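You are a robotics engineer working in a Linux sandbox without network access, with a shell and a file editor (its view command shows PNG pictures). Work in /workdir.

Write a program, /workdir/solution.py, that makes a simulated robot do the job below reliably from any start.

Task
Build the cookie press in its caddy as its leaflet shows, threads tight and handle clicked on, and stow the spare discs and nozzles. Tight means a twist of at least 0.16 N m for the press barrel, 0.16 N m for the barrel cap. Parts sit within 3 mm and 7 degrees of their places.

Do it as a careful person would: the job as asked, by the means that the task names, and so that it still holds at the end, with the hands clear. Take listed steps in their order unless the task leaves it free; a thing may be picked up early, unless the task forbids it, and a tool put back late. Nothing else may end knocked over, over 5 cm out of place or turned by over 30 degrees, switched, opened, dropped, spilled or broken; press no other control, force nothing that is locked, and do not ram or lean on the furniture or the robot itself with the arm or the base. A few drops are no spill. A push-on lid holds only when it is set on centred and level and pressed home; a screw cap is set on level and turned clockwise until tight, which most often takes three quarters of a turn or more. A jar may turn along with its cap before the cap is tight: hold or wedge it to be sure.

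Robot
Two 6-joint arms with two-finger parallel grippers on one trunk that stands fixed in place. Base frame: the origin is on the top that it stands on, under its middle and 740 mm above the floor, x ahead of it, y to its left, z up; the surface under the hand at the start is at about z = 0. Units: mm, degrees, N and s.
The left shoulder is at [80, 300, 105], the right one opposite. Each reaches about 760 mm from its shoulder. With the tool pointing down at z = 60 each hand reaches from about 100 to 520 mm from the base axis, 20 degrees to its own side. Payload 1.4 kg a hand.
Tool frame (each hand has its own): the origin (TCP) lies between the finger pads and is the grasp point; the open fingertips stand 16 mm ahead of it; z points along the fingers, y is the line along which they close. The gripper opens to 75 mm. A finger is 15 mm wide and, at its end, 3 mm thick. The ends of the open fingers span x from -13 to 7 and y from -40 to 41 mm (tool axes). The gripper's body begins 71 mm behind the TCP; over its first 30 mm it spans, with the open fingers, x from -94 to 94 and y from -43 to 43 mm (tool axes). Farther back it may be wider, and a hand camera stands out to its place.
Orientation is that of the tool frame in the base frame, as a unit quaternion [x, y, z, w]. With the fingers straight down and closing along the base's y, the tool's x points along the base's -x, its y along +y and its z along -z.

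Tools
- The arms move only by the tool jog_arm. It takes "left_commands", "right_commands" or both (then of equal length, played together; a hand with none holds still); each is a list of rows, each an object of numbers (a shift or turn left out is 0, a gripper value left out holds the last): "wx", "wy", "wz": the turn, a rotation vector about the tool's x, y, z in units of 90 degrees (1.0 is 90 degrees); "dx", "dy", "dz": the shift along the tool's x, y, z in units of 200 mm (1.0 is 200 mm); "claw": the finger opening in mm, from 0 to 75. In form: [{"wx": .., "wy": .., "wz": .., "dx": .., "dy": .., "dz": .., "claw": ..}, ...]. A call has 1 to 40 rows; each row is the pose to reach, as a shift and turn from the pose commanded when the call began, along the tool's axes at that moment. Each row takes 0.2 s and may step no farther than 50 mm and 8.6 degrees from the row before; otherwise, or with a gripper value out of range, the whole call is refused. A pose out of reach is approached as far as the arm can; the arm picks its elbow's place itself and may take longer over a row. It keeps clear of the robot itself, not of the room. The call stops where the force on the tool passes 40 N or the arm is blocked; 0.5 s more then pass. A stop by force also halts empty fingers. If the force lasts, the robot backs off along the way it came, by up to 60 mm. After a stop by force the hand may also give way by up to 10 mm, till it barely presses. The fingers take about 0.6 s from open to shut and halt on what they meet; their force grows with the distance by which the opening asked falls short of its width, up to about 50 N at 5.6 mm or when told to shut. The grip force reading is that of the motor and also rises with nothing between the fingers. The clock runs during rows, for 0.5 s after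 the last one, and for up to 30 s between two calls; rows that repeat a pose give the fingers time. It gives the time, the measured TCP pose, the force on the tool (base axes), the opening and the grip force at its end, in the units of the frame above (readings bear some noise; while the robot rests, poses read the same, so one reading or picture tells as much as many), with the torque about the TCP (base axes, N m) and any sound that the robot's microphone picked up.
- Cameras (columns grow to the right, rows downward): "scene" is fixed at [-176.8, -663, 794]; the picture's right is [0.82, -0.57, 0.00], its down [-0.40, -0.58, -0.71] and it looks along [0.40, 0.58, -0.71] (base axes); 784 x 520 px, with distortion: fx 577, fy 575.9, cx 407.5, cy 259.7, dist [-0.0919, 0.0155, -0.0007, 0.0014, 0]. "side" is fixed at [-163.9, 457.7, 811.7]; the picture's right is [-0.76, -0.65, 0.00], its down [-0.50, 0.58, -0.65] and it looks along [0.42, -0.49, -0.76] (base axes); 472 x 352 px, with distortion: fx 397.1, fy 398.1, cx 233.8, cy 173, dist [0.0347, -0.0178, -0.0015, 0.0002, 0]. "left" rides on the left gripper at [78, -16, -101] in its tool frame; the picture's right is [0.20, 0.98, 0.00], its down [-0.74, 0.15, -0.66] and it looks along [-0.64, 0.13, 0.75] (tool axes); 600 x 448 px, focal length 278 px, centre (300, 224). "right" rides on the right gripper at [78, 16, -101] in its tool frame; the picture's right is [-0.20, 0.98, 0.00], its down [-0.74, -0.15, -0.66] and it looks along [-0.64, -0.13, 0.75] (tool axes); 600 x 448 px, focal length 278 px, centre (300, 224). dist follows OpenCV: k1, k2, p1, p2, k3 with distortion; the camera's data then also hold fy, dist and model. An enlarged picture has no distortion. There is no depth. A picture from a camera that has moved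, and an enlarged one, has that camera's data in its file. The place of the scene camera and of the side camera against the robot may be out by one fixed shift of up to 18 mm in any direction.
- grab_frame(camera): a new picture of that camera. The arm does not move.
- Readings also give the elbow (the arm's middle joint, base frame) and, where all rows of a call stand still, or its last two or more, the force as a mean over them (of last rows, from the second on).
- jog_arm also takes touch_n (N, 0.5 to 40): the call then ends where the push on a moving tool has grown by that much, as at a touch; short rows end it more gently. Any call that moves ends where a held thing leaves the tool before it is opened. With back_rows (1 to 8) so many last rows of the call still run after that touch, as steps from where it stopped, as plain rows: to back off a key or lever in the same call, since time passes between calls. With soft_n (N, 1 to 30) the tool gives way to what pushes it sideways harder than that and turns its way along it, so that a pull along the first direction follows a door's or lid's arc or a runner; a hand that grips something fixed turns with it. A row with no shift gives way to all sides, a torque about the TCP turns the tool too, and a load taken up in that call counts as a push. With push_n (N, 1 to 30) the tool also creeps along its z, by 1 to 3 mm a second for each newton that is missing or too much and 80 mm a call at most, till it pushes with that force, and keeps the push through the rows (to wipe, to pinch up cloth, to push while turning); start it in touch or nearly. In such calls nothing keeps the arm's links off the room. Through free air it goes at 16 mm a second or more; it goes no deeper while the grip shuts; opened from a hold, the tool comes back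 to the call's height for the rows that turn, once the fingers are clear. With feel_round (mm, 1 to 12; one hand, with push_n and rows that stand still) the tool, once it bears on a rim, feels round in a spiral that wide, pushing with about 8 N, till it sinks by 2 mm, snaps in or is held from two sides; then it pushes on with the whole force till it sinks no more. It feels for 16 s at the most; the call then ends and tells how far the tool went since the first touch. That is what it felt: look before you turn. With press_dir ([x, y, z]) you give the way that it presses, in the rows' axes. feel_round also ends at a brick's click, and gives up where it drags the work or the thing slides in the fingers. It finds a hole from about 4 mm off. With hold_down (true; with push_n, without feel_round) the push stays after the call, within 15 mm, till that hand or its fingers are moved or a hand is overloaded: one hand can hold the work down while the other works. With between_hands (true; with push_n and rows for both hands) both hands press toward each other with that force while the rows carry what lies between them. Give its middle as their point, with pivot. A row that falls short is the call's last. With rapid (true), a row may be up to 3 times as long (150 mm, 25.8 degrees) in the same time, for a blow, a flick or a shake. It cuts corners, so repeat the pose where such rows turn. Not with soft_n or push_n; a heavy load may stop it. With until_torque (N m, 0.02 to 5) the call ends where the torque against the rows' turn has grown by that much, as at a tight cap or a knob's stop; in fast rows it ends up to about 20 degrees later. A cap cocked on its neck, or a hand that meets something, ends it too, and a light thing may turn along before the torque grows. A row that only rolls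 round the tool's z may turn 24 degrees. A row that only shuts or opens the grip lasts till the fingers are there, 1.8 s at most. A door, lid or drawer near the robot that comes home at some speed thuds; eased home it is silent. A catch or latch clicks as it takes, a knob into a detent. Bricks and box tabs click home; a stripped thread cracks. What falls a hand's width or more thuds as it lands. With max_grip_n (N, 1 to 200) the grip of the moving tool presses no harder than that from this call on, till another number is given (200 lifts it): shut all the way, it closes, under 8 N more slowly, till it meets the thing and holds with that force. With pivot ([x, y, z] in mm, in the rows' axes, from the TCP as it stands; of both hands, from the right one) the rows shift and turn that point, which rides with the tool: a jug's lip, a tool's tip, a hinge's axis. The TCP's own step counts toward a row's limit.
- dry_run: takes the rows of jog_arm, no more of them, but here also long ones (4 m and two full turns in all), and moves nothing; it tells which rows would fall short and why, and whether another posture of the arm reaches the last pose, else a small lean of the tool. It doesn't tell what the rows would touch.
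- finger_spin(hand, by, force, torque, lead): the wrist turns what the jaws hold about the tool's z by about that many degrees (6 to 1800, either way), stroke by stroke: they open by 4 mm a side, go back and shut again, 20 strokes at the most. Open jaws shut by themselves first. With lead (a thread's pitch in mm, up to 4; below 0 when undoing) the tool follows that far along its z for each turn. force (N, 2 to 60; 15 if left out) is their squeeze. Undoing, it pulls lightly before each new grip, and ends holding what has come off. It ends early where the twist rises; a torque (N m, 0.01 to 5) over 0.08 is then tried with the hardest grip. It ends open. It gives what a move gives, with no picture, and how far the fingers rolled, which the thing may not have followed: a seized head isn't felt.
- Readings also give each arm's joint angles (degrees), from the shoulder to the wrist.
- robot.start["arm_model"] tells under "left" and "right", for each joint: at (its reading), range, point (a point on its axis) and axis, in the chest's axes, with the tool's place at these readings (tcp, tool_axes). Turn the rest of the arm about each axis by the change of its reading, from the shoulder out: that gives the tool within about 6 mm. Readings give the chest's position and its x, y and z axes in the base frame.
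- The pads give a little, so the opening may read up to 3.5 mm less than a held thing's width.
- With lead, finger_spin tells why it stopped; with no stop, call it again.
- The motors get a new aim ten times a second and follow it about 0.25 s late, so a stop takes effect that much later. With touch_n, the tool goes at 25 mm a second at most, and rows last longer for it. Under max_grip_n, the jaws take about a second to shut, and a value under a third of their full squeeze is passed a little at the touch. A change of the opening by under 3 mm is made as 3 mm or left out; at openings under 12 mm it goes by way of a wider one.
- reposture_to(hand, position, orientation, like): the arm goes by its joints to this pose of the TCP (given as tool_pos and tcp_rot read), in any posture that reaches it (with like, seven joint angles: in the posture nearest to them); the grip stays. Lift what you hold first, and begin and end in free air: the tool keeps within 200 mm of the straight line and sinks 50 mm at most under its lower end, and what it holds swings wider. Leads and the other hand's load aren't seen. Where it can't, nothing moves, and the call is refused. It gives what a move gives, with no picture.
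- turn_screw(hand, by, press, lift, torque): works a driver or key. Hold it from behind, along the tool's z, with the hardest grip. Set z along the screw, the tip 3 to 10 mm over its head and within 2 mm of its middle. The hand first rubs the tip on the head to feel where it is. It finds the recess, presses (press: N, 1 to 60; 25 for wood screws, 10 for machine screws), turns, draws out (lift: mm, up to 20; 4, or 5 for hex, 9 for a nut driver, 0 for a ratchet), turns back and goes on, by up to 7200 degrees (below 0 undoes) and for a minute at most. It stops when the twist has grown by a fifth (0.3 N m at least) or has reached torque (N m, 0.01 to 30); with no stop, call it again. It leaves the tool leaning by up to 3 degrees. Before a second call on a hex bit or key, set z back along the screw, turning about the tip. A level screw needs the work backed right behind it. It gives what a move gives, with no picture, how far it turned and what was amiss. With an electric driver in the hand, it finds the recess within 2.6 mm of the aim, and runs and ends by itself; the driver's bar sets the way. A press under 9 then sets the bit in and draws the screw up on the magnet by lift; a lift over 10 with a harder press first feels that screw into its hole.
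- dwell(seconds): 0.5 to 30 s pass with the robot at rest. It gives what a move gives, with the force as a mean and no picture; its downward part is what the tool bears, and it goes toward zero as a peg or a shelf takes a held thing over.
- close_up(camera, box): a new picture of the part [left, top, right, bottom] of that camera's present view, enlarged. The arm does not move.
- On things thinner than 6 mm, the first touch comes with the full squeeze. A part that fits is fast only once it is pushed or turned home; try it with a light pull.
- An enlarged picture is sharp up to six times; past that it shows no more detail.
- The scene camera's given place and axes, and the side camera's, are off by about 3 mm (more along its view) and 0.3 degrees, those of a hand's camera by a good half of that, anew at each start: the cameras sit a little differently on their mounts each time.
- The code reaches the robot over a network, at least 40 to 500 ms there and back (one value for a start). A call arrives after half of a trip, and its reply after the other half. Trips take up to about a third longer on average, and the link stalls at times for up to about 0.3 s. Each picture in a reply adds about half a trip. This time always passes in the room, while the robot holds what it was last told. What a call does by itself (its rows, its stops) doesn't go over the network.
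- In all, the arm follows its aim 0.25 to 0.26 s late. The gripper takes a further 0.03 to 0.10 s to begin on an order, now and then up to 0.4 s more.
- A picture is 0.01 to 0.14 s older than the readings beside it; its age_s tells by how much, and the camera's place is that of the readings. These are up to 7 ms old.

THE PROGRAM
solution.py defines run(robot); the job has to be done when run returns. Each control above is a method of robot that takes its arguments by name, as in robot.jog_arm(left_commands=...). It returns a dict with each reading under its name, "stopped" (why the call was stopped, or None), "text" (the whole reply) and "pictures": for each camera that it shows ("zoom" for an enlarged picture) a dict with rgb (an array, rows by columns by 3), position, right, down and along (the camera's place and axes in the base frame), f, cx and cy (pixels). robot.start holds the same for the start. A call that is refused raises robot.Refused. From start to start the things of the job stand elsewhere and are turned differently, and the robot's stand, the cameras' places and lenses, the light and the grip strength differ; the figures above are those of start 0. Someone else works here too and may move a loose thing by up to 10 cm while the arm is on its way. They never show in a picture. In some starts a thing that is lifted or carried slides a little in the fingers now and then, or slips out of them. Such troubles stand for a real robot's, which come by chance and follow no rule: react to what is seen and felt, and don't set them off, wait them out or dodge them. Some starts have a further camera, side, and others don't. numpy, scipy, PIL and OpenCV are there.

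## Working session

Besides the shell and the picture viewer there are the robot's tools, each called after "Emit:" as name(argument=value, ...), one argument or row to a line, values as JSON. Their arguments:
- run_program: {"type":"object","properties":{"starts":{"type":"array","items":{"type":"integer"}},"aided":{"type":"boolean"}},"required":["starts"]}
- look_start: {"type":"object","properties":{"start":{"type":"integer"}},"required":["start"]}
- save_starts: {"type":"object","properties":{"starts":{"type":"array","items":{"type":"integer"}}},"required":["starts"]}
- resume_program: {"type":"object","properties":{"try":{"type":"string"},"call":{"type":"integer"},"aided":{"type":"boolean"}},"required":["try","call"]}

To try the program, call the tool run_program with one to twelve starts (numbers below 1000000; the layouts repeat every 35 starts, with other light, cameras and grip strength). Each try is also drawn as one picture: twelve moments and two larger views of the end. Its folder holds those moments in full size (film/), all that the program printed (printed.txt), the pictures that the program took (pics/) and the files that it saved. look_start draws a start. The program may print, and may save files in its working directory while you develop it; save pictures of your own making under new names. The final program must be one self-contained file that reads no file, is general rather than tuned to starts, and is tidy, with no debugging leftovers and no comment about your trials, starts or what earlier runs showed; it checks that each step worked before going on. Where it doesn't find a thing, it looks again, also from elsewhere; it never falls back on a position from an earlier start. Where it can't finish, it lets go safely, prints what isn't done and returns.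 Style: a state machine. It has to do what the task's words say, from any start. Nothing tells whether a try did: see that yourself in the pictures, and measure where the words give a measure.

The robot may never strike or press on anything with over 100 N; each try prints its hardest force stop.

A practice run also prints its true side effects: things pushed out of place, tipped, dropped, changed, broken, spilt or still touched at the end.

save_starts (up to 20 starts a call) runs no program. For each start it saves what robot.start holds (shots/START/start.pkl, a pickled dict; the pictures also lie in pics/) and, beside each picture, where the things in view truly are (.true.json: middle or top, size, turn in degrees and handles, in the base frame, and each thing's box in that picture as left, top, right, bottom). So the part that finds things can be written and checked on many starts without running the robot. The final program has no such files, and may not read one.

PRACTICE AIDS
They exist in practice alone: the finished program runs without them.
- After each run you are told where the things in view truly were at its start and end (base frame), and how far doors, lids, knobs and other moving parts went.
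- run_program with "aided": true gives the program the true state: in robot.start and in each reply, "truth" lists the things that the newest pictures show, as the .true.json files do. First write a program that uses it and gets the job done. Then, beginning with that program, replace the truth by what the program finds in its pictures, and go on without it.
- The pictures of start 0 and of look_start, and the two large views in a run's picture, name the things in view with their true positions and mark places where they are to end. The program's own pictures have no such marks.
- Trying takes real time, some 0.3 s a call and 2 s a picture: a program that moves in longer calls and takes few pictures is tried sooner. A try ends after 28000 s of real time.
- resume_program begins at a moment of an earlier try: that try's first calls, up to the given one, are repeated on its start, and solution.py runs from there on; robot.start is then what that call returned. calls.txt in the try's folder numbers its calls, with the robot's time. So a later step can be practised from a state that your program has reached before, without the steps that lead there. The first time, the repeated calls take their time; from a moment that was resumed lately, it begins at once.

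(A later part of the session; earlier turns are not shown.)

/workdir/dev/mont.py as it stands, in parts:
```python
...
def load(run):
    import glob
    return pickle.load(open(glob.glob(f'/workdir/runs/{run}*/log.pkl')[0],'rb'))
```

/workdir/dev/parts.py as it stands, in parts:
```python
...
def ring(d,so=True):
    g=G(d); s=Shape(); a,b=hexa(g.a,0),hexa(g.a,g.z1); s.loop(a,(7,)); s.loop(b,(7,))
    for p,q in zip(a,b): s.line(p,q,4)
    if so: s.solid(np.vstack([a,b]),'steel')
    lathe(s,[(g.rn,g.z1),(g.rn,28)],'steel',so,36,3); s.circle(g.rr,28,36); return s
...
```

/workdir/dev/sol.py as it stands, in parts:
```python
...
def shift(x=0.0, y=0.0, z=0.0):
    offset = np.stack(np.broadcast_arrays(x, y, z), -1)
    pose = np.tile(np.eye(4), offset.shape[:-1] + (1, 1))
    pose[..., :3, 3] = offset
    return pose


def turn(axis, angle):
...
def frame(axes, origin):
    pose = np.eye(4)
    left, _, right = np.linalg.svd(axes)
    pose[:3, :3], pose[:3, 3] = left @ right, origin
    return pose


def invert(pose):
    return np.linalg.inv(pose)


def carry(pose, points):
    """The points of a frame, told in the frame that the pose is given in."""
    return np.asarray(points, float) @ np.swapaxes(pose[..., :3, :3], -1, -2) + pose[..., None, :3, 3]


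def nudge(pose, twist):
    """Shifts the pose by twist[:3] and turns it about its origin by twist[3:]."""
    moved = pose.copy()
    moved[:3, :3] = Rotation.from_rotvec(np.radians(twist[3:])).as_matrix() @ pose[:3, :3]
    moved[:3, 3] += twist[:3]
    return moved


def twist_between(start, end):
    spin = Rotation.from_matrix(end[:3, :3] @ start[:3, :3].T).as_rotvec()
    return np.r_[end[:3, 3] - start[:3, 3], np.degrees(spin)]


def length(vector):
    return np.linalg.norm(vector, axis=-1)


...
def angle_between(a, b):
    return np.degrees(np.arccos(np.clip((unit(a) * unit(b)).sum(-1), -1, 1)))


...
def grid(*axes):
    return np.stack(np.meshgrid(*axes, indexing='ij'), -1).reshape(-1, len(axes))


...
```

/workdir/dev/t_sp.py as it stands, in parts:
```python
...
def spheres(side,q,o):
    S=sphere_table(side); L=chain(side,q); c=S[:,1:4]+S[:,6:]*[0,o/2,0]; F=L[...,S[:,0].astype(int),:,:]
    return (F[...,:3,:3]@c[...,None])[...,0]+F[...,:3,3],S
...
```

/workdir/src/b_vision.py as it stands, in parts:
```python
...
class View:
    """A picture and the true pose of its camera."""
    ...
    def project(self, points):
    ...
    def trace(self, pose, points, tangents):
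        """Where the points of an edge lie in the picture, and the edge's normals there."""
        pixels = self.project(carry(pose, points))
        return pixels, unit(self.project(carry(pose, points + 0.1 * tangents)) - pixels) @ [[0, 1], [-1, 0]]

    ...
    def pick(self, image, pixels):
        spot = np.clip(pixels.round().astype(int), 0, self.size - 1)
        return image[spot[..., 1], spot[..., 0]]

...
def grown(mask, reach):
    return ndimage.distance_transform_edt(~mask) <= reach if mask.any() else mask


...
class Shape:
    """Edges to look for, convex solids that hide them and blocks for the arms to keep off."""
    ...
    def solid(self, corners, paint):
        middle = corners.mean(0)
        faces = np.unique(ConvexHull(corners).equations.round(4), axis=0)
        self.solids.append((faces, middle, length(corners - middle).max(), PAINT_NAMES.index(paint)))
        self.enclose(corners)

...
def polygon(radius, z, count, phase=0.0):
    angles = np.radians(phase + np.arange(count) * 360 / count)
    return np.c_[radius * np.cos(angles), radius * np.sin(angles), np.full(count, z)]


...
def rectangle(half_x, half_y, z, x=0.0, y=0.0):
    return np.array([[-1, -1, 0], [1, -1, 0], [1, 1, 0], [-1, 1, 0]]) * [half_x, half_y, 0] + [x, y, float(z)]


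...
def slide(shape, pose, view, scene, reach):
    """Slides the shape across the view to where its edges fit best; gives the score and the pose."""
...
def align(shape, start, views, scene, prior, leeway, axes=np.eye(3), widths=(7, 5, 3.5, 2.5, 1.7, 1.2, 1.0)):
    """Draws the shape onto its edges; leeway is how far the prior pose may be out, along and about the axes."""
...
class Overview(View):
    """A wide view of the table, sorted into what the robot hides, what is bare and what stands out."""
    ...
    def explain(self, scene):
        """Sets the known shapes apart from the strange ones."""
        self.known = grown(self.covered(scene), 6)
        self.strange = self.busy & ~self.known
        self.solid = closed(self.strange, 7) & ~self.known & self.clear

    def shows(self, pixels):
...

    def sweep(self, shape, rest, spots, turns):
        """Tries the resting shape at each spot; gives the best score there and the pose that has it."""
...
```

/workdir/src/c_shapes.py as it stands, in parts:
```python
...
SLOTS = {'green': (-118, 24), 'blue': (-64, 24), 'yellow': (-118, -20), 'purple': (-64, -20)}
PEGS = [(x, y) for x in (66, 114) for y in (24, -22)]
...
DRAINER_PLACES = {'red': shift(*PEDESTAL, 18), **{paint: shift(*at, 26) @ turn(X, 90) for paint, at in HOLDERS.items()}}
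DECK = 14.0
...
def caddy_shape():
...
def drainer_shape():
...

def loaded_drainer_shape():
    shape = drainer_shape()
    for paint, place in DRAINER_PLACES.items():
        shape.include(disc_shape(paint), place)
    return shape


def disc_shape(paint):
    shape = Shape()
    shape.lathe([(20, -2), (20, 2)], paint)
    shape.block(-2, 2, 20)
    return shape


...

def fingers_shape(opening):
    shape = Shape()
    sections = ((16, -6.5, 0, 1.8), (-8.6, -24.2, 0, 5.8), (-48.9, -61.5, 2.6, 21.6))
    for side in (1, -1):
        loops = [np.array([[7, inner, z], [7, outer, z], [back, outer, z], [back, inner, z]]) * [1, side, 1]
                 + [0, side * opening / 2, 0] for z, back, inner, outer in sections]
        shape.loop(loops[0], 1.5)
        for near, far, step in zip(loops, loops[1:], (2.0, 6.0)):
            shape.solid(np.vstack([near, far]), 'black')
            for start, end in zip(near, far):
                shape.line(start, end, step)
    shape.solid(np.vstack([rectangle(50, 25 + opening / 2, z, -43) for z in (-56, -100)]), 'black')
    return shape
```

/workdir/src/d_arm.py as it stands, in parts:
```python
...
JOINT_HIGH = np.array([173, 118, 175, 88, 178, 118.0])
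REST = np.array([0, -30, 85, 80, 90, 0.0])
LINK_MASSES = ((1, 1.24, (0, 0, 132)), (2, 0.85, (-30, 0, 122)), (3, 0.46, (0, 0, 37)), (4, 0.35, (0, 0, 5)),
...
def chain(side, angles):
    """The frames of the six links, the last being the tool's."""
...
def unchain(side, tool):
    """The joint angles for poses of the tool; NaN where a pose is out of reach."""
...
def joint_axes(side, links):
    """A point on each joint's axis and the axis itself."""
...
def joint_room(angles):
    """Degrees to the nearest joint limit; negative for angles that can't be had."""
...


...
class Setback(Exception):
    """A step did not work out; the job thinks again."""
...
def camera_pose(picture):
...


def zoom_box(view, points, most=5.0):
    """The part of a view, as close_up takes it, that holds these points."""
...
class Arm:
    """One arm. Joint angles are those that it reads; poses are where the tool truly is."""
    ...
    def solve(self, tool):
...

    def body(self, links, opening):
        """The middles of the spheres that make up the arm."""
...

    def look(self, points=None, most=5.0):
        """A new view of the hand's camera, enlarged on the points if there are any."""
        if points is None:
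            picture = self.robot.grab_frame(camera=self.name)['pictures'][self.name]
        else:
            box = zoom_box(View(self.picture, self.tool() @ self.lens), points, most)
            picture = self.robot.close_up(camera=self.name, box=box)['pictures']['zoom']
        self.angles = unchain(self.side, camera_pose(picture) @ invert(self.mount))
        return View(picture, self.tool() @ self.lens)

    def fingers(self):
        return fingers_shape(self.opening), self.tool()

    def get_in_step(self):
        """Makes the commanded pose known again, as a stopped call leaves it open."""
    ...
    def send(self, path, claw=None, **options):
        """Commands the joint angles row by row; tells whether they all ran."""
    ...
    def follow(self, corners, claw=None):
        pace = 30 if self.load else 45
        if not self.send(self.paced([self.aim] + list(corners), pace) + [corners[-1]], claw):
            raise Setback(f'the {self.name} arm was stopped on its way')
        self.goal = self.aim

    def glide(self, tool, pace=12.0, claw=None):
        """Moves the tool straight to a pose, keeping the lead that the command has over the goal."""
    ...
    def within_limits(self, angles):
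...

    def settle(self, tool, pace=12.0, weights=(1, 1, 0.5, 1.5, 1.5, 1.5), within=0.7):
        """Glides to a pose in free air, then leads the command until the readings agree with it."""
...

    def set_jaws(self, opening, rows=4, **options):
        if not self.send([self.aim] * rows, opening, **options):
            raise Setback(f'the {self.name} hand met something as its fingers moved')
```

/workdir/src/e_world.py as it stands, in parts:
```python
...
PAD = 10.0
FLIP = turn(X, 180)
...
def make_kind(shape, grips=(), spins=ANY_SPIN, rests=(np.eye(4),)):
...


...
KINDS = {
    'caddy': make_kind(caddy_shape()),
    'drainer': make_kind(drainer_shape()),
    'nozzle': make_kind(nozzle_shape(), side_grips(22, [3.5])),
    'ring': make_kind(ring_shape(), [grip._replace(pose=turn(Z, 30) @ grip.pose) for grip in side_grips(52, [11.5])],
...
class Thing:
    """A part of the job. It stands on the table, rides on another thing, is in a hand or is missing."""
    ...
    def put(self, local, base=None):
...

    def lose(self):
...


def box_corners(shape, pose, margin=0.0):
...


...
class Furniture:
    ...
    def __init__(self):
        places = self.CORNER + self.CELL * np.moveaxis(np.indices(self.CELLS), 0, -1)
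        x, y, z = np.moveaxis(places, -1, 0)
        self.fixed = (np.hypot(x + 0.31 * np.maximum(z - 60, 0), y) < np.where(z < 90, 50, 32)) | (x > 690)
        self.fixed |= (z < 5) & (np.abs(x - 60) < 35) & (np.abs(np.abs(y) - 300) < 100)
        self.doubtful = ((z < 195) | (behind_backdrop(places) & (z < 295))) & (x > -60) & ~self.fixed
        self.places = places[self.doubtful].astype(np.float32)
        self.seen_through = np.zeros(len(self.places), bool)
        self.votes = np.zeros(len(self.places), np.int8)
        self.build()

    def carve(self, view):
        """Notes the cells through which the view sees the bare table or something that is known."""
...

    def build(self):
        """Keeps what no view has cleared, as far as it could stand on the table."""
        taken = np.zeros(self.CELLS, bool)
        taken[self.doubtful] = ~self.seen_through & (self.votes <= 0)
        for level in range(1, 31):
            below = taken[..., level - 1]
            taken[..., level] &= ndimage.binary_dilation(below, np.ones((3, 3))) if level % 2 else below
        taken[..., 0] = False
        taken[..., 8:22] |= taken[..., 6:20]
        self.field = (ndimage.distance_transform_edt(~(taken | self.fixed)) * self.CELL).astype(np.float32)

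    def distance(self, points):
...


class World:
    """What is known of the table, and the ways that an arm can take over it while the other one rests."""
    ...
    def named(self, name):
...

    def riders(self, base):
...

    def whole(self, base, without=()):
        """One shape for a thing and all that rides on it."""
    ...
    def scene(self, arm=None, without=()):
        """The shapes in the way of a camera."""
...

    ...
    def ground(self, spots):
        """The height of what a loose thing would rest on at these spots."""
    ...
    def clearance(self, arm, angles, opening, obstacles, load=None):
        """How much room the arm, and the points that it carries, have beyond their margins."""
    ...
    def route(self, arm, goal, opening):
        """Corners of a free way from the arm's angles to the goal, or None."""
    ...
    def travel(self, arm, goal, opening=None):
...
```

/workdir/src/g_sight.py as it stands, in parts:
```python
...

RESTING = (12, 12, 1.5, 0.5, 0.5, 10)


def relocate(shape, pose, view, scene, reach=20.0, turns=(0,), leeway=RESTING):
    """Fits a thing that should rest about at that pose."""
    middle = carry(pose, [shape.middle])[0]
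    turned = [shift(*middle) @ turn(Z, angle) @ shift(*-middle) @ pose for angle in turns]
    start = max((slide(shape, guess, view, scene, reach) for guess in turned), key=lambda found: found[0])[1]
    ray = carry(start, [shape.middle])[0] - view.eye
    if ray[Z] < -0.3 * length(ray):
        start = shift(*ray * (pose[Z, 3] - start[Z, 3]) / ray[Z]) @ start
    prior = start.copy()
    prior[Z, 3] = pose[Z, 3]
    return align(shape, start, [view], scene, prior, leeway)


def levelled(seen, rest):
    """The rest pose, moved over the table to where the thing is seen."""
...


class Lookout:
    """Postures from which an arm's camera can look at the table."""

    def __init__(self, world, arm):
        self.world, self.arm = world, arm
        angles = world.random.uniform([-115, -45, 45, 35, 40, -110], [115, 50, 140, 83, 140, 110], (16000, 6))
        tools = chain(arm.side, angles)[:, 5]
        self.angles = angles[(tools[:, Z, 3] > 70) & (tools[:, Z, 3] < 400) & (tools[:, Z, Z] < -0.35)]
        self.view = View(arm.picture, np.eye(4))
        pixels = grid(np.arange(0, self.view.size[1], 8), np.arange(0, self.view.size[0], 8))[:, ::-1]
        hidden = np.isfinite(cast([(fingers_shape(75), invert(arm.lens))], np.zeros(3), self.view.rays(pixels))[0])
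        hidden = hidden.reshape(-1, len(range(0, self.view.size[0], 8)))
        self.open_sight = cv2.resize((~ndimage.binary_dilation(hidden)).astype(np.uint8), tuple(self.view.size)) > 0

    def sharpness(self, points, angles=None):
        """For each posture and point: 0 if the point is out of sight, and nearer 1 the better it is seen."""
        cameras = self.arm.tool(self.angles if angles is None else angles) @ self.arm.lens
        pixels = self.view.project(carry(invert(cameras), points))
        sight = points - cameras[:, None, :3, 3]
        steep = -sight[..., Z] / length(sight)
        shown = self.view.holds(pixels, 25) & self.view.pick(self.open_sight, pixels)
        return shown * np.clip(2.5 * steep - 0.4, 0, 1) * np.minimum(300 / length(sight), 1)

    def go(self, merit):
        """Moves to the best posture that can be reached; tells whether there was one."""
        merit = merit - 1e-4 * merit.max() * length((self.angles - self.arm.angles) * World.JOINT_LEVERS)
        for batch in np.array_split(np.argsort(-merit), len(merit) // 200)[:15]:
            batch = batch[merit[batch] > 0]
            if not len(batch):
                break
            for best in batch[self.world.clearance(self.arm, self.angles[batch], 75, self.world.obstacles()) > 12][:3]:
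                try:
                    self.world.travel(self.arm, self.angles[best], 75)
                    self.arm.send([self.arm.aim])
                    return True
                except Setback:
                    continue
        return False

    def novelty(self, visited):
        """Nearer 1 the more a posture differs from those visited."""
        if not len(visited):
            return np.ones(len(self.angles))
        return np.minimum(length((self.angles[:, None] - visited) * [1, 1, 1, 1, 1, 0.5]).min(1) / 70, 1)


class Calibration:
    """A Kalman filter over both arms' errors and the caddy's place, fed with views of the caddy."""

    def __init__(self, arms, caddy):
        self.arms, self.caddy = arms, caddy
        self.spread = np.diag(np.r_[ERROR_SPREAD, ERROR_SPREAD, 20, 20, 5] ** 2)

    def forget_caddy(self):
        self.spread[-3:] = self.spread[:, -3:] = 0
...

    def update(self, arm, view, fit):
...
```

View /workdir/dev/m.png

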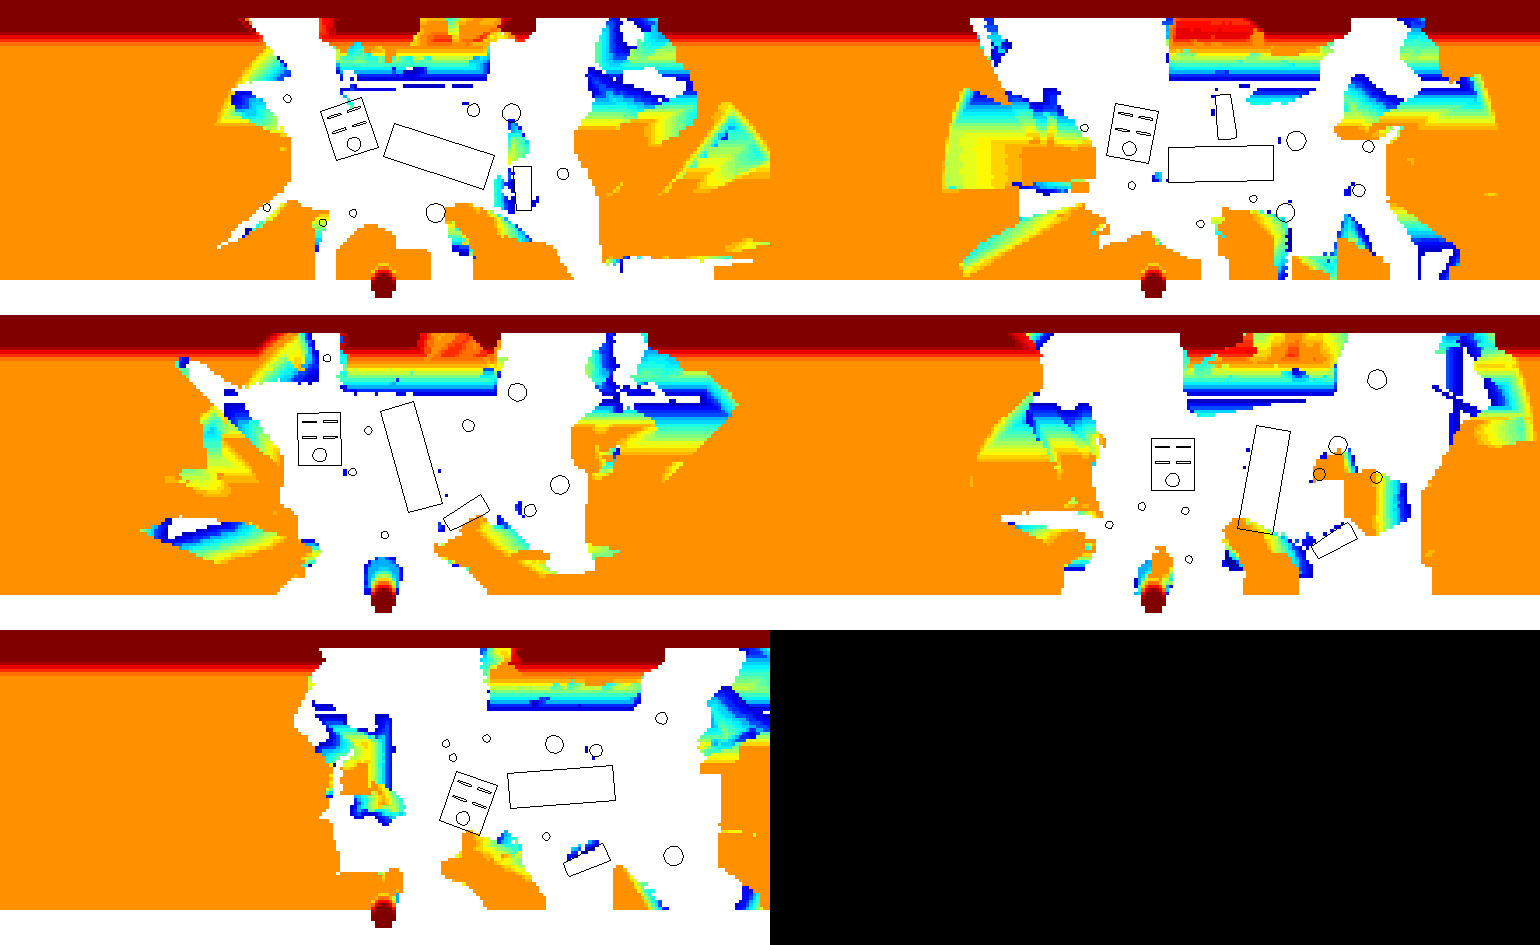

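```bash
cd /workdir
python - <<'E'
p='src/c_shapes.py'; s=open(p).read()
i=s.index('def loaded_drainer_shape'); j=s.index('def disc_shape')
s=s[:i]+s[j:]
s=s.replace('''def fingers_shape(opening):''','''def stand_shape():
    """The plates under the arms and the foot of the mast between them."""
    shape = Shape()
    for y in (300, -300):
        shape.solid(np.vstack([rectangle(42, 106, z, 60, y) for z in (0, 4)]), 'slate')
    shape.solid(np.vstack([polygon(52, 0, 12), polygon(52, 90, 12), polygon(32, 400, 12) - [105, 0, 0]]), 'slate')
    return shape


def fingers_shape(opening):''')
open(p,'w').write(s)

p='src/e_world.py'; s=open(p).read()
s=s.replace("""    'caddy': make_kind(caddy_shape()),
    'drainer': make_kind(drainer_shape()),
""","""    'caddy': make_kind(caddy_shape(), spins=[0]),
    'drainer': make_kind(drainer_shape(), spins=[0]),
""")
s=s.replace("""        self.build()

    def carve""","""        self.build([])

    def carve""")
s=s.replace('''    def build(self):
        """Keeps what no view has cleared, as far as it could stand on the table."""
        taken = np.zeros(self.CELLS, bool)
''','''    def build(self, known):
        """Keeps what no view has cleared, as far as it could stand on the table beside the known shapes."""
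        low = np.flatnonzero(self.places[:, Z] < 15)
        for shape, pose in known:
            self.seen_through[low[shape.distance(carry(invert(pose), self.places[low])) < 32]] = True
        taken = np.zeros(self.CELLS, bool)
''')
s=s.replace("""& (x > -60) & ~self.fixed
""","""& (x > -60) & ~self.fixed
        self.doubtful &= np.hypot(x - 60, np.abs(y) - 300) > 115
""")
open(p,'w').write(s)

p='src/d_arm.py'; s=open(p).read()
i=s.index('    def look(self'); j=s.index('    def fingers(self')
s=s[:i]+'''    def photo(self, points=None, most=5.0):
        """A new picture of the hand's camera, enlarged on the points if there are any, and the camera's pose."""
        if points is None:
            picture = self.robot.grab_frame(camera=self.name)['pictures'][self.name]
        else:
            box = zoom_box(View(self.picture, self.tool() @ self.lens), points, most)
            picture = self.robot.close_up(camera=self.name, box=box)['pictures']['zoom']
        self.angles = unchain(self.side, camera_pose(picture) @ invert(self.mount))
        return picture, self.tool() @ self.lens

    def look(self, points, most=5.0):
        return View(*self.photo(points, most))

'''+s[j:]
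s=s.replace('''    def set_jaws(self''','''    def lead_for(self, force):
        """How far the command must lead the soft joints for the tool to push with that force."""
        links = chain(self.side, self.angles)
        points, axes = joint_axes(self.side, links)
        return np.degrees((axes * np.cross((links[5, :3, 3] - points) / 1000, force)).sum(1) / JOINT_STIFFNESS)

    def set_jaws(self''')
s=s.replace('''REST = np''','''JOINT_STIFFNESS = np.array([80, 80, 80, 10, 10, 10.0])
REST = np''')
open(p,'w').write(s)
E
cat > src/f_plan.py <<'E'
# ---------------------------------------------------------------- planning a transfer

Stance = namedtuple('Stance', 'cost place rise')
Transfer = namedtuple('Transfer', 'cost arm grip source target final')


def wide_opening(grip):
    return min(max(grip.width + 24, 40 if grip.width > 5 else 26), 75)


def loose_opening(grip):
    return grip.width + 11


def raised(pose, rise):
    return shift(z=rise) @ pose


def swung(pose, centre, angle):
    """The pose, turned about the vertical through a point."""
    return shift(*centre) @ turn(Z, angle) @ shift(*-centre) @ pose


def likenesses(thing, pose):
    """The poses in which the thing looks and sits the same."""
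    poses = pose @ turn(Z, thing.kind.spins)
    return np.concatenate([poses, poses @ FLIP]) if thing.kind.shape.low[Z] < 0 else poses


def stances(world, arm, thing, pose, grips, opening, lift):
    """For each numbered grip the best way to hold the thing at that pose, coming and going straight down and up."""
    places = likenesses(thing, pose)
    obstacles = world.obstacles([thing]) + [(thing.shape, pose)]
    top = carry(pose, thing.kind.skin)[:, Z].max()
    found = {}
    for number, grip in grips.items():
        tools = places @ grip.pose
        rises = np.maximum(top + 16 - carry(tools, [[-6.5, 0, 16], [7, 0, 16]])[..., Z].min(1), lift)
        angles = arm.solve(raised(tools[:, None], rises[:, None] * [0, 0.3, 0.65, 1]))
        room = joint_room(angles).min(1)
        slant = angle_between(tools[:, :3, Z], np.array([0, 0, -1]))
        able = np.flatnonzero((room > 2) & (slant < 75) & (np.ptp(angles, axis=1).max(1) < 70))
        if not len(able):
            continue
        gap = world.clearance(arm, angles[able].reshape(-1, 6), opening(grip), obstacles).reshape(-1, 4)
        cost = (4 * np.maximum(7 - room[able], 0) + 3 * np.maximum(3 - gap[:, 0], 0) + 0.5 * np.maximum(12 - gap[:, 3], 0)
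                + 0.15 * slant[able] + np.abs(angles[able, 0] - [0, 10, 0, 0, 90, 0]) @ [0.03, 0.12, 0, 0, 0.1, 0.04])
        cost[gap.min(1) < 0] = np.inf
        if np.isfinite(cost.min()):
            best = able[cost.argmin()]
            found[number] = Stance(cost.min(), places[best], rises[best])
    return found


def swing_range(world, arm, thing, tool, centre, opening):
    """How far the hand can swing either way about the vertical through the centre."""
    turns = np.arange(-100, 101, 5)
    angles = arm.solve(swung(tool, centre, turns))
    free = joint_room(angles) > 4
    free[free] = world.clearance(arm, angles[free], opening, world.obstacles([thing])) > 0 if free.any() else []
    return turns[(turns < 0) & ~free].max(initial=-105) + 5, turns[(turns > 0) & ~free].min(initial=105) - 5


def free_spots(world, thing, near):
    """Open places on the table, those on the way between the near points first."""
    others = world.obstacles([thing])
    ys = [pose[Y, 3] for _, pose in world.obstacles()]
    spots = grid(np.arange(130, 480, 35.0), np.arange(min(ys) - 40, max(ys) + 40, 35.0), [8.0])
    gap = np.min([world.furniture.distance(spots + [0, 0, 25]) - 25]
                 + [shape.distance(carry(invert(pose), spots)) for shape, pose in others], 0) - thing.shape.high[X]
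    reach = np.min([np.abs(length(spots[:, :2] - [60, arm.side * 300]) - 300) for arm in world.arms], 0)
    cost = sum(length(spots - point) for point in near) + 5 * np.maximum(80 - gap, 0) + reach
    return spots[gap > 30][np.argsort(cost[gap > 30])]


def stops_for(world, thing, goal):
    """Poses on the table where the thing could be set down on its way: upright first, then lying too."""
    spots = free_spots(world, thing, [thing.middle, goal[:3, 3]])
    upright, *lying = thing.kind.rests
    for spot in spots[:12]:
        yield shift(*spot[:2]) @ upright
    for number, spot in enumerate(spots[:90:2]):
        for rest in [upright] + lying:
            pose = turn(Z, 137.0 * number) @ rest
            pose = shift(*spot[:2] - carry(pose, [thing.shape.middle])[0, :2]) @ pose
            skin = carry(pose, thing.kind.skin)
            if all(shape.distance(carry(invert(at), skin)).min() > 25 for shape, at in world.obstacles([thing])):
                yield pose


def plan_transfer(world, thing, step, goal, held=None):
    """The next move of the thing: to its goal, or to a stop where it can be taken anew.

    For a thing in a hand, held is the grip that the hand has on it.
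    """
    grips = dict(enumerate(thing.kind.grips + ([held] if held else [])))

    def holds(pose, some, opening, rise):
        return {(arm, number): stance for arm in world.arms
                for number, stance in stances(world, arm, thing, pose, some, opening, rise).items()}

    if held:
        sources = {(thing.base, len(grips) - 1): Stance(0.0, thing.pose, 0.0)}
    else:
        sources = holds(thing.pose, grips, wide_opening, 40)
    fitting = {number: grip for number, grip in grips.items() if step.leans[0] <= grip.lean <= step.leans[1]}
    onward = {}
    for (arm, number), stance in holds(goal, fitting, loose_opening, step.mouth + step.sink + 20).items():
        grip = grips[number]
        cost = stance.cost + grip.cost + step.awkwardness(world, arm, thing, stance.place @ grip.pose, grip)
        if np.isfinite(cost):
            onward[arm, number] = cost, stance, True
    stops, poses, best, patience = [], stops_for(world, thing, goal), None, 8
    while sources and onward and patience:
        for stop in stops + stops:
            rest = min([stance.cost + onward[hold][0] for hold, stance in stop.items()
                        if hold in onward and grips[hold[1]] is not held], default=np.inf)
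            for hold, stance in stop.items():
                cost = stance.cost + grips[hold[1]].cost + 50 + rest
                if cost < onward.get(hold, [np.inf])[0]:
                    onward[hold] = cost, stance, False
        best = min((Transfer(stance.cost + onward[hold][0], hold[0], grips[hold[1]], stance, *onward[hold][1:])
                    for hold, stance in sources.items() if hold in onward), key=lambda plan: plan.cost, default=None)
        pose = next(poses, None)
        if pose is None or (best and best.final and best.cost < 90):
            break
        stops.append(holds(pose, grips, wide_opening, 40))
        patience -= best is not None
    return best


E
python - <<'E'
p='/workdir/src/g_sight.py'; s=open(p).read()
s=s.replace("turned = [shift(*middle) @ turn(Z, angle) @ shift(*-middle) @ pose for angle in turns]","turned = [swung(pose, middle, angle) for angle in turns]")
s=s.replace("RESTING = (12, 12, 1.5, 0.5, 0.5, 10)\n","RESTING = (12, 12, 1.5, 0.5, 0.5, 10)\nUNCALIBRATED = (15, 15, 15, 4, 4, 5)\nPEERING = 12.0\n")
i=s.index('class Lookout:'); j=s.index('class Calibration:')
s=s[:i]+'''class Lookout:
    """Postures from which an arm's camera can look at the table."""

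    def __init__(self, world, arm):
        self.world, self.arm, self.visited = world, arm, []
        angles = world.random.uniform([-115, -45, 45, 35, 40, -100], [115, 50, 140, 83, 140, 100], (14000, 6))
        tools = chain(arm.side, angles)[:, 5]
        self.angles = angles[(tools[:, Z, 3] > 110) & (tools[:, Z, 3] < 400) & (tools[:, Z, Z] < -0.35)]
        self.view = Overview(arm.picture, arm.lens, [(fingers_shape(PEERING), np.eye(4))], np.zeros((0, 3)), np.zeros(0))

    def sharpness(self, points, angles=None):
        """For each posture and point: 0 if the point is out of sight, and nearer 1 the better it is seen."""
        tools = self.arm.tool(self.angles if angles is None else angles)
        pixels = self.view.project(carry(invert(tools), points))
        sight = points - (tools @ self.arm.lens)[:, None, :3, 3]
        steep = -sight[..., Z] / length(sight)
        shown = self.view.holds(pixels, 25) & self.view.shows(pixels)
        return shown * np.clip(2.5 * steep - 0.4, 0, 1) * np.minimum(300 / length(sight), 1)

    def novelty(self):
        """Nearer 1 the more a posture differs from those visited lately."""
        visited = np.reshape(self.visited[-8:], (-1, 6))
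        return length((self.angles[:, None] - visited) * [1, 1, 1, 1, 1, 0.5]).min(1, initial=70) / 70

    def go(self, merit):
        """Moves to the best posture that can be reached; tells whether there was one."""
        arm, world = self.arm, self.world
        merit = merit - 1e-4 * merit.max() * length((self.angles - arm.angles) * World.JOINT_LEVERS)
        for batch in np.array_split(np.argsort(-merit), len(merit) // 200)[:15]:
            batch = batch[merit[batch] > 0]
            if not len(batch):
                break
            for best in batch[world.clearance(arm, self.angles[batch], 75, world.obstacles()) > 12][:3]:
                if world.route(arm, self.angles[best], arm.opening) is not None:
                    world.travel(arm, self.angles[best], None if arm.load else PEERING)
                    self.visited.append(self.angles[best])
                    return True
        return False

    def face(self, points):
        return self.go(self.sharpness(points).mean(1) * self.novelty())


class Survey:
    """Looks over the table with the hands' cameras, to find things and to chart what else stands there."""

    PLACES = grid(np.arange(-20, 660, 35.0), np.arange(-900, 720, 35.0), [0.0])

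    def __init__(self, world):
        self.world, self.views, self.stand = world, [], [(stand_shape(), np.eye(4))]
        self.lookouts = {arm: Lookout(world, arm) for arm in world.arms}

    def overview(self, arm):
        picture, pose = arm.photo()
        balls, radii = [], []
        for other in self.world.arms:
            big = (other.spheres[:, 4] > 10) & ((other.spheres[:, 0] < 5) | (other is not arm))
            balls.append(other.body(other.links(other.angles), other.opening)[big])
            radii.append(other.spheres[big, 4] + 5)
        hand = [arm.fingers()] + [(thing.shape, thing.pose) for thing in self.world.riders(arm)]
        return Overview(picture, pose, hand, np.vstack(balls), np.concatenate(radii))

    def tour(self, interest, stops):
        """Goes to the lookouts that show most of the places of interest, and yields each arm and its view."""
        prospects = {arm: np.minimum(lookout.sharpness(self.PLACES), 0.6) for arm, lookout in self.lookouts.items()}
        seen = np.zeros(len(self.PLACES))
        for _ in range(stops):
            gains = {arm: np.maximum(prospect - seen, 0) @ interest * np.minimum(2 * self.lookouts[arm].novelty(), 1)
                     for arm, prospect in prospects.items()}
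            able = (arm for arm in sorted(gains, key=lambda arm: -gains[arm].max())
                    if gains[arm].max() > 0.012 * interest.sum() and self.lookouts[arm].go(gains[arm]))
            arm = next(able, None)
            if arm is None:
                return
            view = self.overview(arm)
            yield arm, view
            sharp = self.lookouts[arm].sharpness(self.PLACES, arm.angles[None])[0]
            seen = np.maximum(seen, sharp * view.shows(view.project(self.PLACES)))

    def nearness(self, points, reach):
        return np.exp(-(length(self.PLACES[:, None, :2] - np.array(points)[:, :2]).min(1) / reach) ** 2)

    def search(self, wanted, interest, stops, leeway=RESTING):
        for arm, view in self.tour(interest, stops):
            self.views.append(view)
            for name in dict.fromkeys(thing.name for thing in wanted if not thing.known):
                self.spot(arm, view, [thing for thing in wanted if thing.name == name and not thing.known], leeway)
            if all(thing.known for thing in wanted):
                return

    def spot(self, arm, view, missing, leeway):
        """Looks closely at the likeliest places for missing things of one kind."""
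        world, kind, shape = self.world, missing[0].kind, self.world.whole(missing[0])
        view.explain(world.scene() + self.stand)
        pitch = np.clip(np.median(shape.high - shape.low) / 10, 3, 10)
        table = grid(np.arange(-50, 660, pitch), np.arange(-950, 750, pitch), [0.0])
        table[:, Z] = world.ground(table)
        near_solid, candidates = grown(view.solid, 3), []
        for rest in kind.rests:
            middles = table + [0, 0, carry(rest, [shape.middle])[0, Z]]
            pixels = view.project(middles)
            spots = table[view.shows(pixels) & view.pick(near_solid, pixels) & (length(middles - view.eye) < 620)]
            period = 360 / len(kind.spins) if rest is kind.rests[0] else 360
            scores, poses = view.sweep(shape, rest, spots, np.arange(0, period, np.clip(800 / shape.reach, 6, 20)))
            while scores.max(initial=0) > (0.12 if shape.reach > 90 else 0.25):
                candidates.append((scores.max(), poses[scores.argmax()], period))
                scores[length(spots - spots[scores.argmax()]) < 0.5 * shape.reach + 15] = 0
        for score, guess, period in sorted(candidates, key=lambda found: -found[0])[:len(missing) + 1]:
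            middle = carry(guess, [shape.middle])[0]
            if not missing or any(length(thing.middle - middle) < 18 for thing in world.things if thing.standing):
                continue
            close = arm.look(box_corners(shape, guess, 15 + 0.15 * shape.reach), 4)
            fit = max((relocate(shape, swung(guess, middle, angle), close, world.scene(arm), 10 + 0.1 * shape.reach,
                                (-6, -3, 0, 3, 6), leeway) for angle in np.arange(0, period, 180)), key=lambda fit: fit.match)
            trace('spot', missing[0], close, shape, fit, score=score)
            if fit.match > 0.6:
                missing.pop().put(levelled(fit.pose, guess))

    def chart(self, near=(), stops=0):
        """Brings the furniture up to date, and looks again at what is in doubt near some points."""
        world = self.world
        for view in self.views:
            view.explain(world.scene() + self.stand)
            world.furniture.carve(view)
        self.views = []
        world.furniture.build([(thing.shape, thing.pose) for thing in world.things if thing.standing])
        if stops:
            doubt = world.furniture.distance(self.PLACES + [0, 0, 70]) < 25
            self.views = [view for _, view in self.tour(self.nearness(near, 130) * doubt, stops)]
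            self.chart()


'''+s[j:]
open(p,'w').write(s)
E
cat > src/h_job.py <<'E'
# ---------------------------------------------------------------- the job

class Step:
    """A part and its seat in the caddy's frame.

    The part first meets its mate mouth mm above the place where it comes to rest, and the
    finish, if there is one, takes it another sink mm down to the seat.
    """

    def __init__(self, name, seat, mouth, leans, finish=None, sink=0.0):
        self.name, self.seat, self.mouth, self.leans, self.finish, self.sink = name, seat, mouth, leans, finish, sink
        self.stowing = name == 'nozzle' or name in SLOTS
        self.part, self.setbacks, self.misses = None, 0, 0

    def awkwardness(self, world, arm, thing, tool, grip):
        """What the finish adds to the cost of holding the part at its seat like that."""
        if self.finish == 'screw':
            low, high = swing_range(world, arm, thing, tool, (tool @ invert(grip.pose))[:3, 3], loose_opening(grip))
            return 1500 / (high - low) if high - low >= 35 else np.inf
        if self.finish == 'press':
            return 3 * max(16 + arm.solve(tool)[3] - JOINT_HIGH[3], 0)
        return 0.0


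def leaflet_steps():
    return [
        *(Step(paint, shift(*at, 34) @ turn(X, 90), 14, (90, 90)) for paint, at in SLOTS.items()),
        *(Step('nozzle', shift(*at, DECK), 14, (-30, 50)) for at in PEGS),
        Step('ring', shift(z=DECK), 9, (-30, 50)),
        Step('red', shift(z=41), 3, (-30, 40), 'drop'),
        Step('barrel', shift(z=33), 4, (-15, 30), 'screw', 5.5),
        Step('plunger', shift(z=43), 115, (0, 60)),
        Step('cap', shift(z=146), 51, (0, 50), 'screw', 6.0),
        Step('handle', shift(z=191.3), 11, (0, 50), 'press', 1.2),
    ]


class Job:
    """The state machine: each state is a method that returns the next state, or None at the end."""

    SETBACKS_PER_STEP = 8
    MOST_STATES = 900
    TIGHT_TORQUE = 0.35

    def __init__(self, robot):
        self.robot = robot
        self.arms = [Arm(robot, 'left', 1), Arm(robot, 'right', -1)]
        names = ['caddy', 'drainer', 'cap', 'ring', 'handle', 'barrel', 'plunger', *['nozzle'] * 4, *DRAINER_PLACES]
        self.world = World(self.arms, [Thing(name) for name in names])
        self.caddy, drainer = self.world.things[:2]
        for paint, place in DRAINER_PLACES.items():
            self.world.named(paint)[0].put(place, drainer)
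        self.survey, self.calibration = Survey(self.world), Calibration(self.arms, self.caddy)
        self.steps = leaflet_steps()
        self.step, self.arm = self.steps[0], self.arms[0]
        self.thing = self.plan = self.place = self.site = self.tool = None
        self.resume = self.wake

    def run(self, state):
        for _ in range(self.MOST_STATES):
            trace('state', self, state)
            try:
                state = state()
            except (Setback, self.robot.Refused) as trouble:
                print(f'Setback: {trouble}')
                self.step.setbacks += 1
                state = self.recover if self.step.setbacks < 2 * self.SETBACKS_PER_STEP else None
            if state is None:
                break

    # ---- getting to know the table

    def wake(self):
        for arm in self.arms:
            arm.get_in_step()
            lifted = np.r_[arm.aim[0], max(arm.aim[1] - 32, REST[1]), arm.aim[2:]]
            arm.follow([lifted, np.r_[arm.aim[0], REST[1:]], REST])
        self.resume = self.find_caddy
        return self.find_caddy

    def find_caddy(self):
        ahead = self.survey.nearness([[290, y] for y in range(-300, 1, 50)], 300)
        self.survey.search([self.caddy], ahead, 8, UNCALIBRATED)
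        self.survey.views = []
        if not self.caddy.known:
            raise Setback('the caddy is not to be seen')
        self.calibration.forget_caddy()
        return self.calibrate

    def calibrate(self):
        """Learns each arm's errors by looking at the caddy from several postures."""
        caddy = self.caddy
        for arm in sorted(self.arms, key=lambda arm: -arm.side * caddy.middle[Y]):
            good = 0
            for _ in range(8):
                deck = carry(caddy.pose, grid(np.linspace(-140, 140, 6), [-45, 45], [DECK]))
                if good == 5 or not self.survey.lookouts[arm].face(deck):
                    break
                reach, turns = (50, range(-8, 9, 2)) if good < 2 else (15, (0,))
                view = arm.look(box_corners(caddy.shape, caddy.pose, reach))
                fit = relocate(caddy.shape, caddy.pose, view, [arm.fingers()], reach, turns, UNCALIBRATED)
                trace('calibrate', caddy, view, caddy.shape, fit)
                good += fit.match > 0.5 and self.calibration.update(arm, view, fit)
            if good < 2 and arm.side * caddy.middle[Y] > -200:
                caddy.put(None)
                raise Setback('the caddy is not where it was seen')
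        self.resume = self.take_stock
        return self.take_stock

    def take_stock(self):
        things = self.world.things
        around = np.exp(-((Survey.PLACES[:, Y] - self.caddy.middle[Y]) / 560) ** 4)
        self.survey.search([thing for thing in things if thing.local is None], around, 14)
        self.survey.chart([thing.middle for thing in things if thing.known], 5)
        self.resume = self.choose
        return self.choose

    def seek(self):
        """Looks for what is missing, first where it was last seen."""
        missing = [thing for thing in self.world.things if thing.local is None]
        last = [thing.last_seen for thing in missing if thing.last_seen is not None]
        needed = [self.caddy] + [thing.root for thing in self.world.named(self.step.name)]
        if last:
            self.survey.search(missing, self.survey.nearness(last, 130), 4)
        if not all(thing.known for thing in needed):
            self.survey.search(missing, self.survey.nearness([thing.middle for thing in self.world.things
                                                              if thing.known] + last, 300), 8)
        self.survey.chart()
        if not all(thing.known for thing in needed):
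            self.step.setbacks += 2
        return self.choose

    # ---- taking a part

    def choose(self):
        """Picks the next step of the leaflet and plans the next move of its part."""
        if self.arm.load:
            return self.replan if self.caddy.known or self.step.setbacks >= self.SETBACKS_PER_STEP else self.seek
        left = [step for step in self.steps if not step.part
                and not (step.stowing and step.setbacks >= self.SETBACKS_PER_STEP)]
        if not left or left[0].setbacks >= self.SETBACKS_PER_STEP:
            return self.park
        self.step = step = left[0]
        placed = [other.part for other in self.steps]
        things = [thing for thing in self.world.named(step.name) if thing not in placed and thing.known]
        if not things or not self.caddy.known:
            return self.seek
        goal = self.caddy.pose @ step.seat
        for self.thing in sorted(things, key=lambda thing: length(thing.middle - goal[:3, 3])):
            self.plan = plan_transfer(self.world, self.thing, step, goal)
            if self.plan:
                self.arm = self.plan.arm
                return self.approach
        self.survey.chart([self.thing.middle, goal[:3, 3]], 3)
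        raise Setback(f'there is no way to take the {step.name} part to its place')

    def refit(self, base, view, without=()):
        """Where a tray and its load are in this view; it is given up for lost if it is not there."""
        shape = self.world.whole(base, without)
        fit = relocate(shape, base.pose, view, self.world.scene(self.arm, [base]), 14, (-3, 0, 3), (4, 4, 2, 0.6, 0.6, 1.5))
        trace('refit', base, view, shape, fit)
        if fit.match < 0.45:
            base.lose()
            raise Setback(f'the {base.name} is not where it was')
        base.put(levelled(fit.pose, base.pose))
        return fit.pose

    def approach(self):
        arm, thing, grip, source = self.arm, self.thing, self.plan.grip, self.plan.source
        self.world.travel(arm, arm.solve(raised(source.place @ grip.pose, source.rise)), wide_opening(grip))
        view = arm.look(box_corners(thing.shape, source.place, 40 if thing.base else 22), 4)
        before, guess, reach = thing.pose, source.place, 20
        if thing.base:
            guess, reach = invert(thing.base.pose) @ guess, 5
            guess = self.site_of(thing.base, view) @ guess
        fit = relocate(thing.shape, guess, view, self.world.scene(arm, [thing]), reach, (-8, -4, 0, 4, 8))
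        trace('approach', thing, view, thing.shape, fit)
        if fit.match < 0.5:
            thing.lose()
            raise Setback(f'the {thing.name} part is not where it was')
        moved = twist_between(source.place, fit.pose)
        if length(moved[:3]) > 9 or length(moved[3:]) > 9:
            if not thing.base:
                thing.put(levelled(fit.pose @ invert(source.place) @ before, before))
            return self.choose
        self.place = fit.pose
        return self.grasp

    def site_of(self, base, view, without=()):
        return self.refit(base, view, without)

    def holding(self):
        width = self.plan.grip.width
        return max(width - 5, 0.8) < self.arm.opening < width + 2.5

    def grasp(self):
        arm, thing, grip, rise = self.arm, self.thing, self.plan.grip, self.plan.source.rise
        self.tool = self.place @ grip.pose
        arm.settle(raised(self.tool, 0.8 * rise), within=1.5)
        arm.settle(raised(self.tool, 14))
        arm.settle(self.tool, 7)
        if length(twist_between(self.tool, arm.tool())[:3]) > 3.5:
            raise Setback(f'the fingers did not get round the {thing.name} part')
        arm.set_jaws(0, 6)
        trace('grasp', self)
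        if not self.holding():
            arm.set_jaws(wide_opening(grip))
            raise Setback(f'the {thing.name} part was not gripped')
        planned = invert(grip.pose)
        thing.put(nudge(planned, twist_between(planned, invert(arm.tool()) @ self.place) * [1, 0, 1, 0, 1, 0]), arm)
        arm.load = thing
        arm.glide(raised(self.tool, rise), 15)
        return self.bring

    # ---- bringing it to its place

    def replan(self):
        """Plans anew for the grip that the hand now has."""
        thing, step = self.thing, self.step
        if step.setbacks >= self.SETBACKS_PER_STEP:
            return self.abandon
        held = self.plan.grip._replace(pose=invert(thing.local))
        plan = plan_transfer(self.world, thing, step, self.caddy.pose @ step.seat, held)
        if plan is None:
            return self.abandon
        self.plan = plan
        return self.bring

    def abandon(self):
        """Chooses any free place on the table for the part in the hand."""
        thing = self.thing
        held = self.plan.grip._replace(pose=invert(thing.local))
        for pose in stops_for(self.world, thing, thing.pose):
            for stance in stances(self.world, self.arm, thing, pose, {0: held}, loose_opening, 40).values():
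                self.plan = self.plan._replace(grip=held, target=stance, final=False)
                return self.bring
        raise Setback(f'there is no place to put the {thing.name} part down')

    def see_grip(self, view, scene):
        """Measures how the part sits between the fingers."""
        thing, tool = self.thing, self.arm.tool()
        fit = align(thing.shape, thing.pose, [view], scene, thing.pose, (2.5, 0.7, 2.5, 0.7, 2.5, 0.7), tool[:3, :3])
        trace('in hand', thing, view, thing.shape, fit, scene=scene)
        if fit.match < 0.62:
            pads = tool @ shift(z=PAD)
            starts = [slide(thing.shape, pads @ turn(Y, angle) @ invert(pads) @ thing.pose, view, scene, 14)
                      for angle in range(-30, 31, 5)]
            start = max(starts, key=lambda found: found[0])[1]
            prior = nudge(start, -tool[:3, Y].repeat(1).tolist().__len__() * np.zeros(6))
            prior[:3, 3] -= tool[:3, Y] * ((start[:3, 3] - thing.pose[:3, 3]) @ tool[:3, Y])
            slid = align(thing.shape, start, [view], scene, prior, (8, 0.7, 8, 0.7, 8, 0.7), tool[:3, :3])
            trace('slid', thing, view, thing.shape, slid, scene=scene)
            fit = slid if slid.match > fit.match + 0.12 else fit
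        if fit.match > 0.35:
            thing.put(invert(tool) @ fit.pose, self.arm)

    def bring(self):
        arm, thing, plan = self.arm, self.thing, self.plan
        self.place = plan.target.place
        seat = invert(self.caddy.pose) @ self.place if plan.final else None
        self.world.travel(arm, arm.solve(raised(self.place @ plan.grip.pose, plan.target.rise)))
        if not self.holding():
            raise Setback(f'the {thing.name} part has left the hand')
        corners = box_corners(thing.shape, thing.pose, 12)
        view = arm.look(np.vstack([corners, self.around_seat()]) if plan.final else corners)
        if plan.final:
            self.site = self.refit(self.caddy, view)
        self.see_grip(view, self.world.scene(arm, [thing]))
        slid = twist_between(plan.grip.pose, invert(thing.local))
        if length(slid[:3]) > 5 or length(slid[3:]) > 5:
            return self.replan
        if plan.final:
            self.place = seat
            return self.insert
        return self.set_down

    def around_seat(self):
        """Points round the part's seat, down to the deck, for a camera to take in."""
        seat = self.step.seat[:3, 3]
        return carry(self.caddy.pose, grid(seat[X] + np.array([-55, 55]), seat[Y] + np.array([-55, 55]),
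                                           [DECK, min(seat[Z] + self.step.mouth, 158)]))

    def set_down(self):
        arm, thing = self.arm, self.thing
        self.tool = self.place @ invert(thing.local)
        arm.settle(raised(self.tool, 12))
        arm.glide(raised(self.tool, -4), 5)
        self.let_go(self.place, None)
        return self.choose

    def height(self):
        return self.arm.tool()[Z, 3] - self.tool[Z, 3]

    def let_go(self, local, base):
        arm = self.arm
        arm.glide(raised(self.tool, max(self.height(), 0) - 1.5))
        arm.set_jaws(loose_opening(self.plan.grip))
        arm.load = None
        self.thing.put(local, base)
        arm.glide(raised(self.tool, self.plan.target.rise), 15)

    def insert(self):
        arm, thing, step = self.arm, self.thing, self.step
        mouth = step.sink + step.mouth
        arm.settle(raised(self.site @ self.place @ invert(thing.local), mouth + 8))
        self.site = self.refit(self.caddy, arm.look(self.around_seat()))
        aside = 1.3 * np.sqrt(max(step.misses - 1, 0)) * turn(Z, 137.5 * step.misses)[:3, X]
        self.tool = shift(*aside) @ self.site @ self.place @ invert(thing.local)
        arm.settle(raised(self.tool, mouth + 3), 5)
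        if step.finish == 'drop':
            arm.glide(raised(self.tool, -1), 4)
            trace('down', self, -1)
            return self.release
        stages = [(mouth - 9, mouth - 3.5, 5)] if step.mouth > 8 else []
        stages += [(step.sink + 6, step.sink + 14, 10)] if step.mouth > 30 else []
        for aim, limit, pace in stages + [(step.sink - 5, step.sink + 4, 5)]:
            arm.glide(raised(self.tool, aim), pace)
            trace('down', self, aim)
            if self.height() > limit:
                step.misses += 1
                arm.glide(raised(self.tool, self.plan.target.rise), 10)
                raise Setback(f'the {thing.name} part did not go in')
        return {'screw': self.screw, 'press': self.press}.get(step.finish, self.release)

    def screw(self):
        """Turns the part clockwise, stroke by stroke, until a fresh stroke meets the torque at once."""
        arm, step, grip, seated = self.arm, self.step, self.plan.grip, self.tool
        centre = self.site[:3, 3]
        low, high = swing_range(self.world, arm, self.thing, seated, centre, loose_opening(grip))
        at, turned, resisted = 0.0, 0.0, False
        for _ in range(40):
            level = step.sink * max(1 - turned / 630, 0)
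            angles = np.linspace(at, low, 2 + int((at - low) / (2 if resisted else 4)))
            ran = arm.send(arm.within_limits(arm.solve(swung(raised(seated, level - 7), centre, angles))),
                           until_torque=self.TIGHT_TORQUE)
            reached = twist_between(seated, arm.tool())[5]
            trace('stroke', self, at, reached, turned)
            if not ran and 'torque' not in str(arm.reading['stopped']):
                raise Setback(f'the {step.name} could not be turned')
            tight, resisted = resisted and not ran and at - reached < 12, not ran
            turned += at - reached
            if not arm.in_step:
                arm.get_in_step()
            arm.goal = arm.aim
            self.tool = swung(seated, centre, reached)
            if tight:
                return self.release
            if turned > 1500:
                break
            arm.glide(raised(self.tool, level))
            arm.set_jaws(loose_opening(grip))
            back = np.r_[np.arange(reached, high, 6), high]
            arm.follow([], None) if False else arm.send(arm.solve(swung(raised(seated, level), centre, np.r_[back, high])))
            arm.goal, at = arm.aim, high
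            arm.set_jaws(0, 6)
            if not self.holding():
                raise Setback(f'the {step.name} was not gripped again')
        raise Setback(f'the {step.name} does not get tight')

    def press(self):
        """Pushes the handle down, harder and harder, until it clicks."""
        arm = self.arm
        touching = arm.solve(raised(self.tool, self.height() - 1))
        for force in range(6, 28, 3):
            ran = arm.send([arm.within_limits(touching + arm.lead_for([0, 0, -force]))] * 4)
            trace('down', self, force)
            if 'snap' in str(arm.reading.get('heard')):
                arm.send([touching] * 2)
                arm.goal = arm.aim
                return self.release
            if not ran:
                break
        arm.get_in_step()
        arm.glide(raised(self.tool, self.plan.target.rise), 10)
        raise Setback('the handle did not click')

    def release(self):
        self.let_go(self.step.seat, self.caddy)
        return self.check

    def check(self):
        """Looks whether the part sits where it should."""
        arm, thing, step = self.arm, self.thing, self.step
        view = arm.look(np.vstack([self.around_seat(), box_corners(thing.shape, thing.pose, 5)]))
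        seat = self.refit(self.caddy, view, [thing]) @ step.seat
        fit = align(thing.shape, seat, [view], self.world.scene(arm, [thing]), seat, (3, 3, 4, 4, 4, 4))
        trace('check', thing, view, thing.shape, fit, seat=seat)
        step.part = thing
        return self.choose

    # ---- trouble and the end

    def recover(self):
        """Gets the hand clear after a setback and notes whether it still holds its part."""
        for arm in self.arms:
            if not arm.in_step:
                arm.get_in_step()
        arm = self.arm
        if arm.load and not self.holding():
            arm.load.lose()
            arm.load = None
        tool = arm.tool()
        for rise in (50, 30, 15):
            if tool[Z, 3] < 200 and joint_room(arm.solve(raised(tool, rise))) > 1:
                arm.goal = arm.aim
                arm.glide(raised(tool, rise))
                break
        return self.resume

    def park(self):
        for arm in self.arms:
            self.world.travel(arm, REST)
        return None

    def report(self):
        undone = [step.name for step in self.steps if not step.part]
        print('Not done: ' + ', '.join(undone) if undone else 'The press is built and the spare parts are stowed.')


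def run(robot):
    job = Job(robot)
    job.run(job.wake)
    job.report()
E
python - <<'E'
p='/workdir/src/h_job.py'; s=open(p).read()
s=s.replace("            prior = nudge(start, -tool[:3, Y].repeat(1).tolist().__len__() * np.zeros(6))\n","            prior = start.copy()\n")
s=s.replace("arm.follow([], None) if False else arm.send(","arm.send(")
s=s.replace('''    def site_of(self, base, view, without=()):
        return self.refit(base, view, without)

''','').replace("self.site_of(","self.refit(")
open(p,'w').write(s)
p='/workdir/src/d_arm.py'; s=open(p).read()
s=s.replace("+ [corners[-1]], claw):","+ [corners[-1]] * 2, claw):")
open(p,'w').write(s)
E
```

```text
(no output)
```

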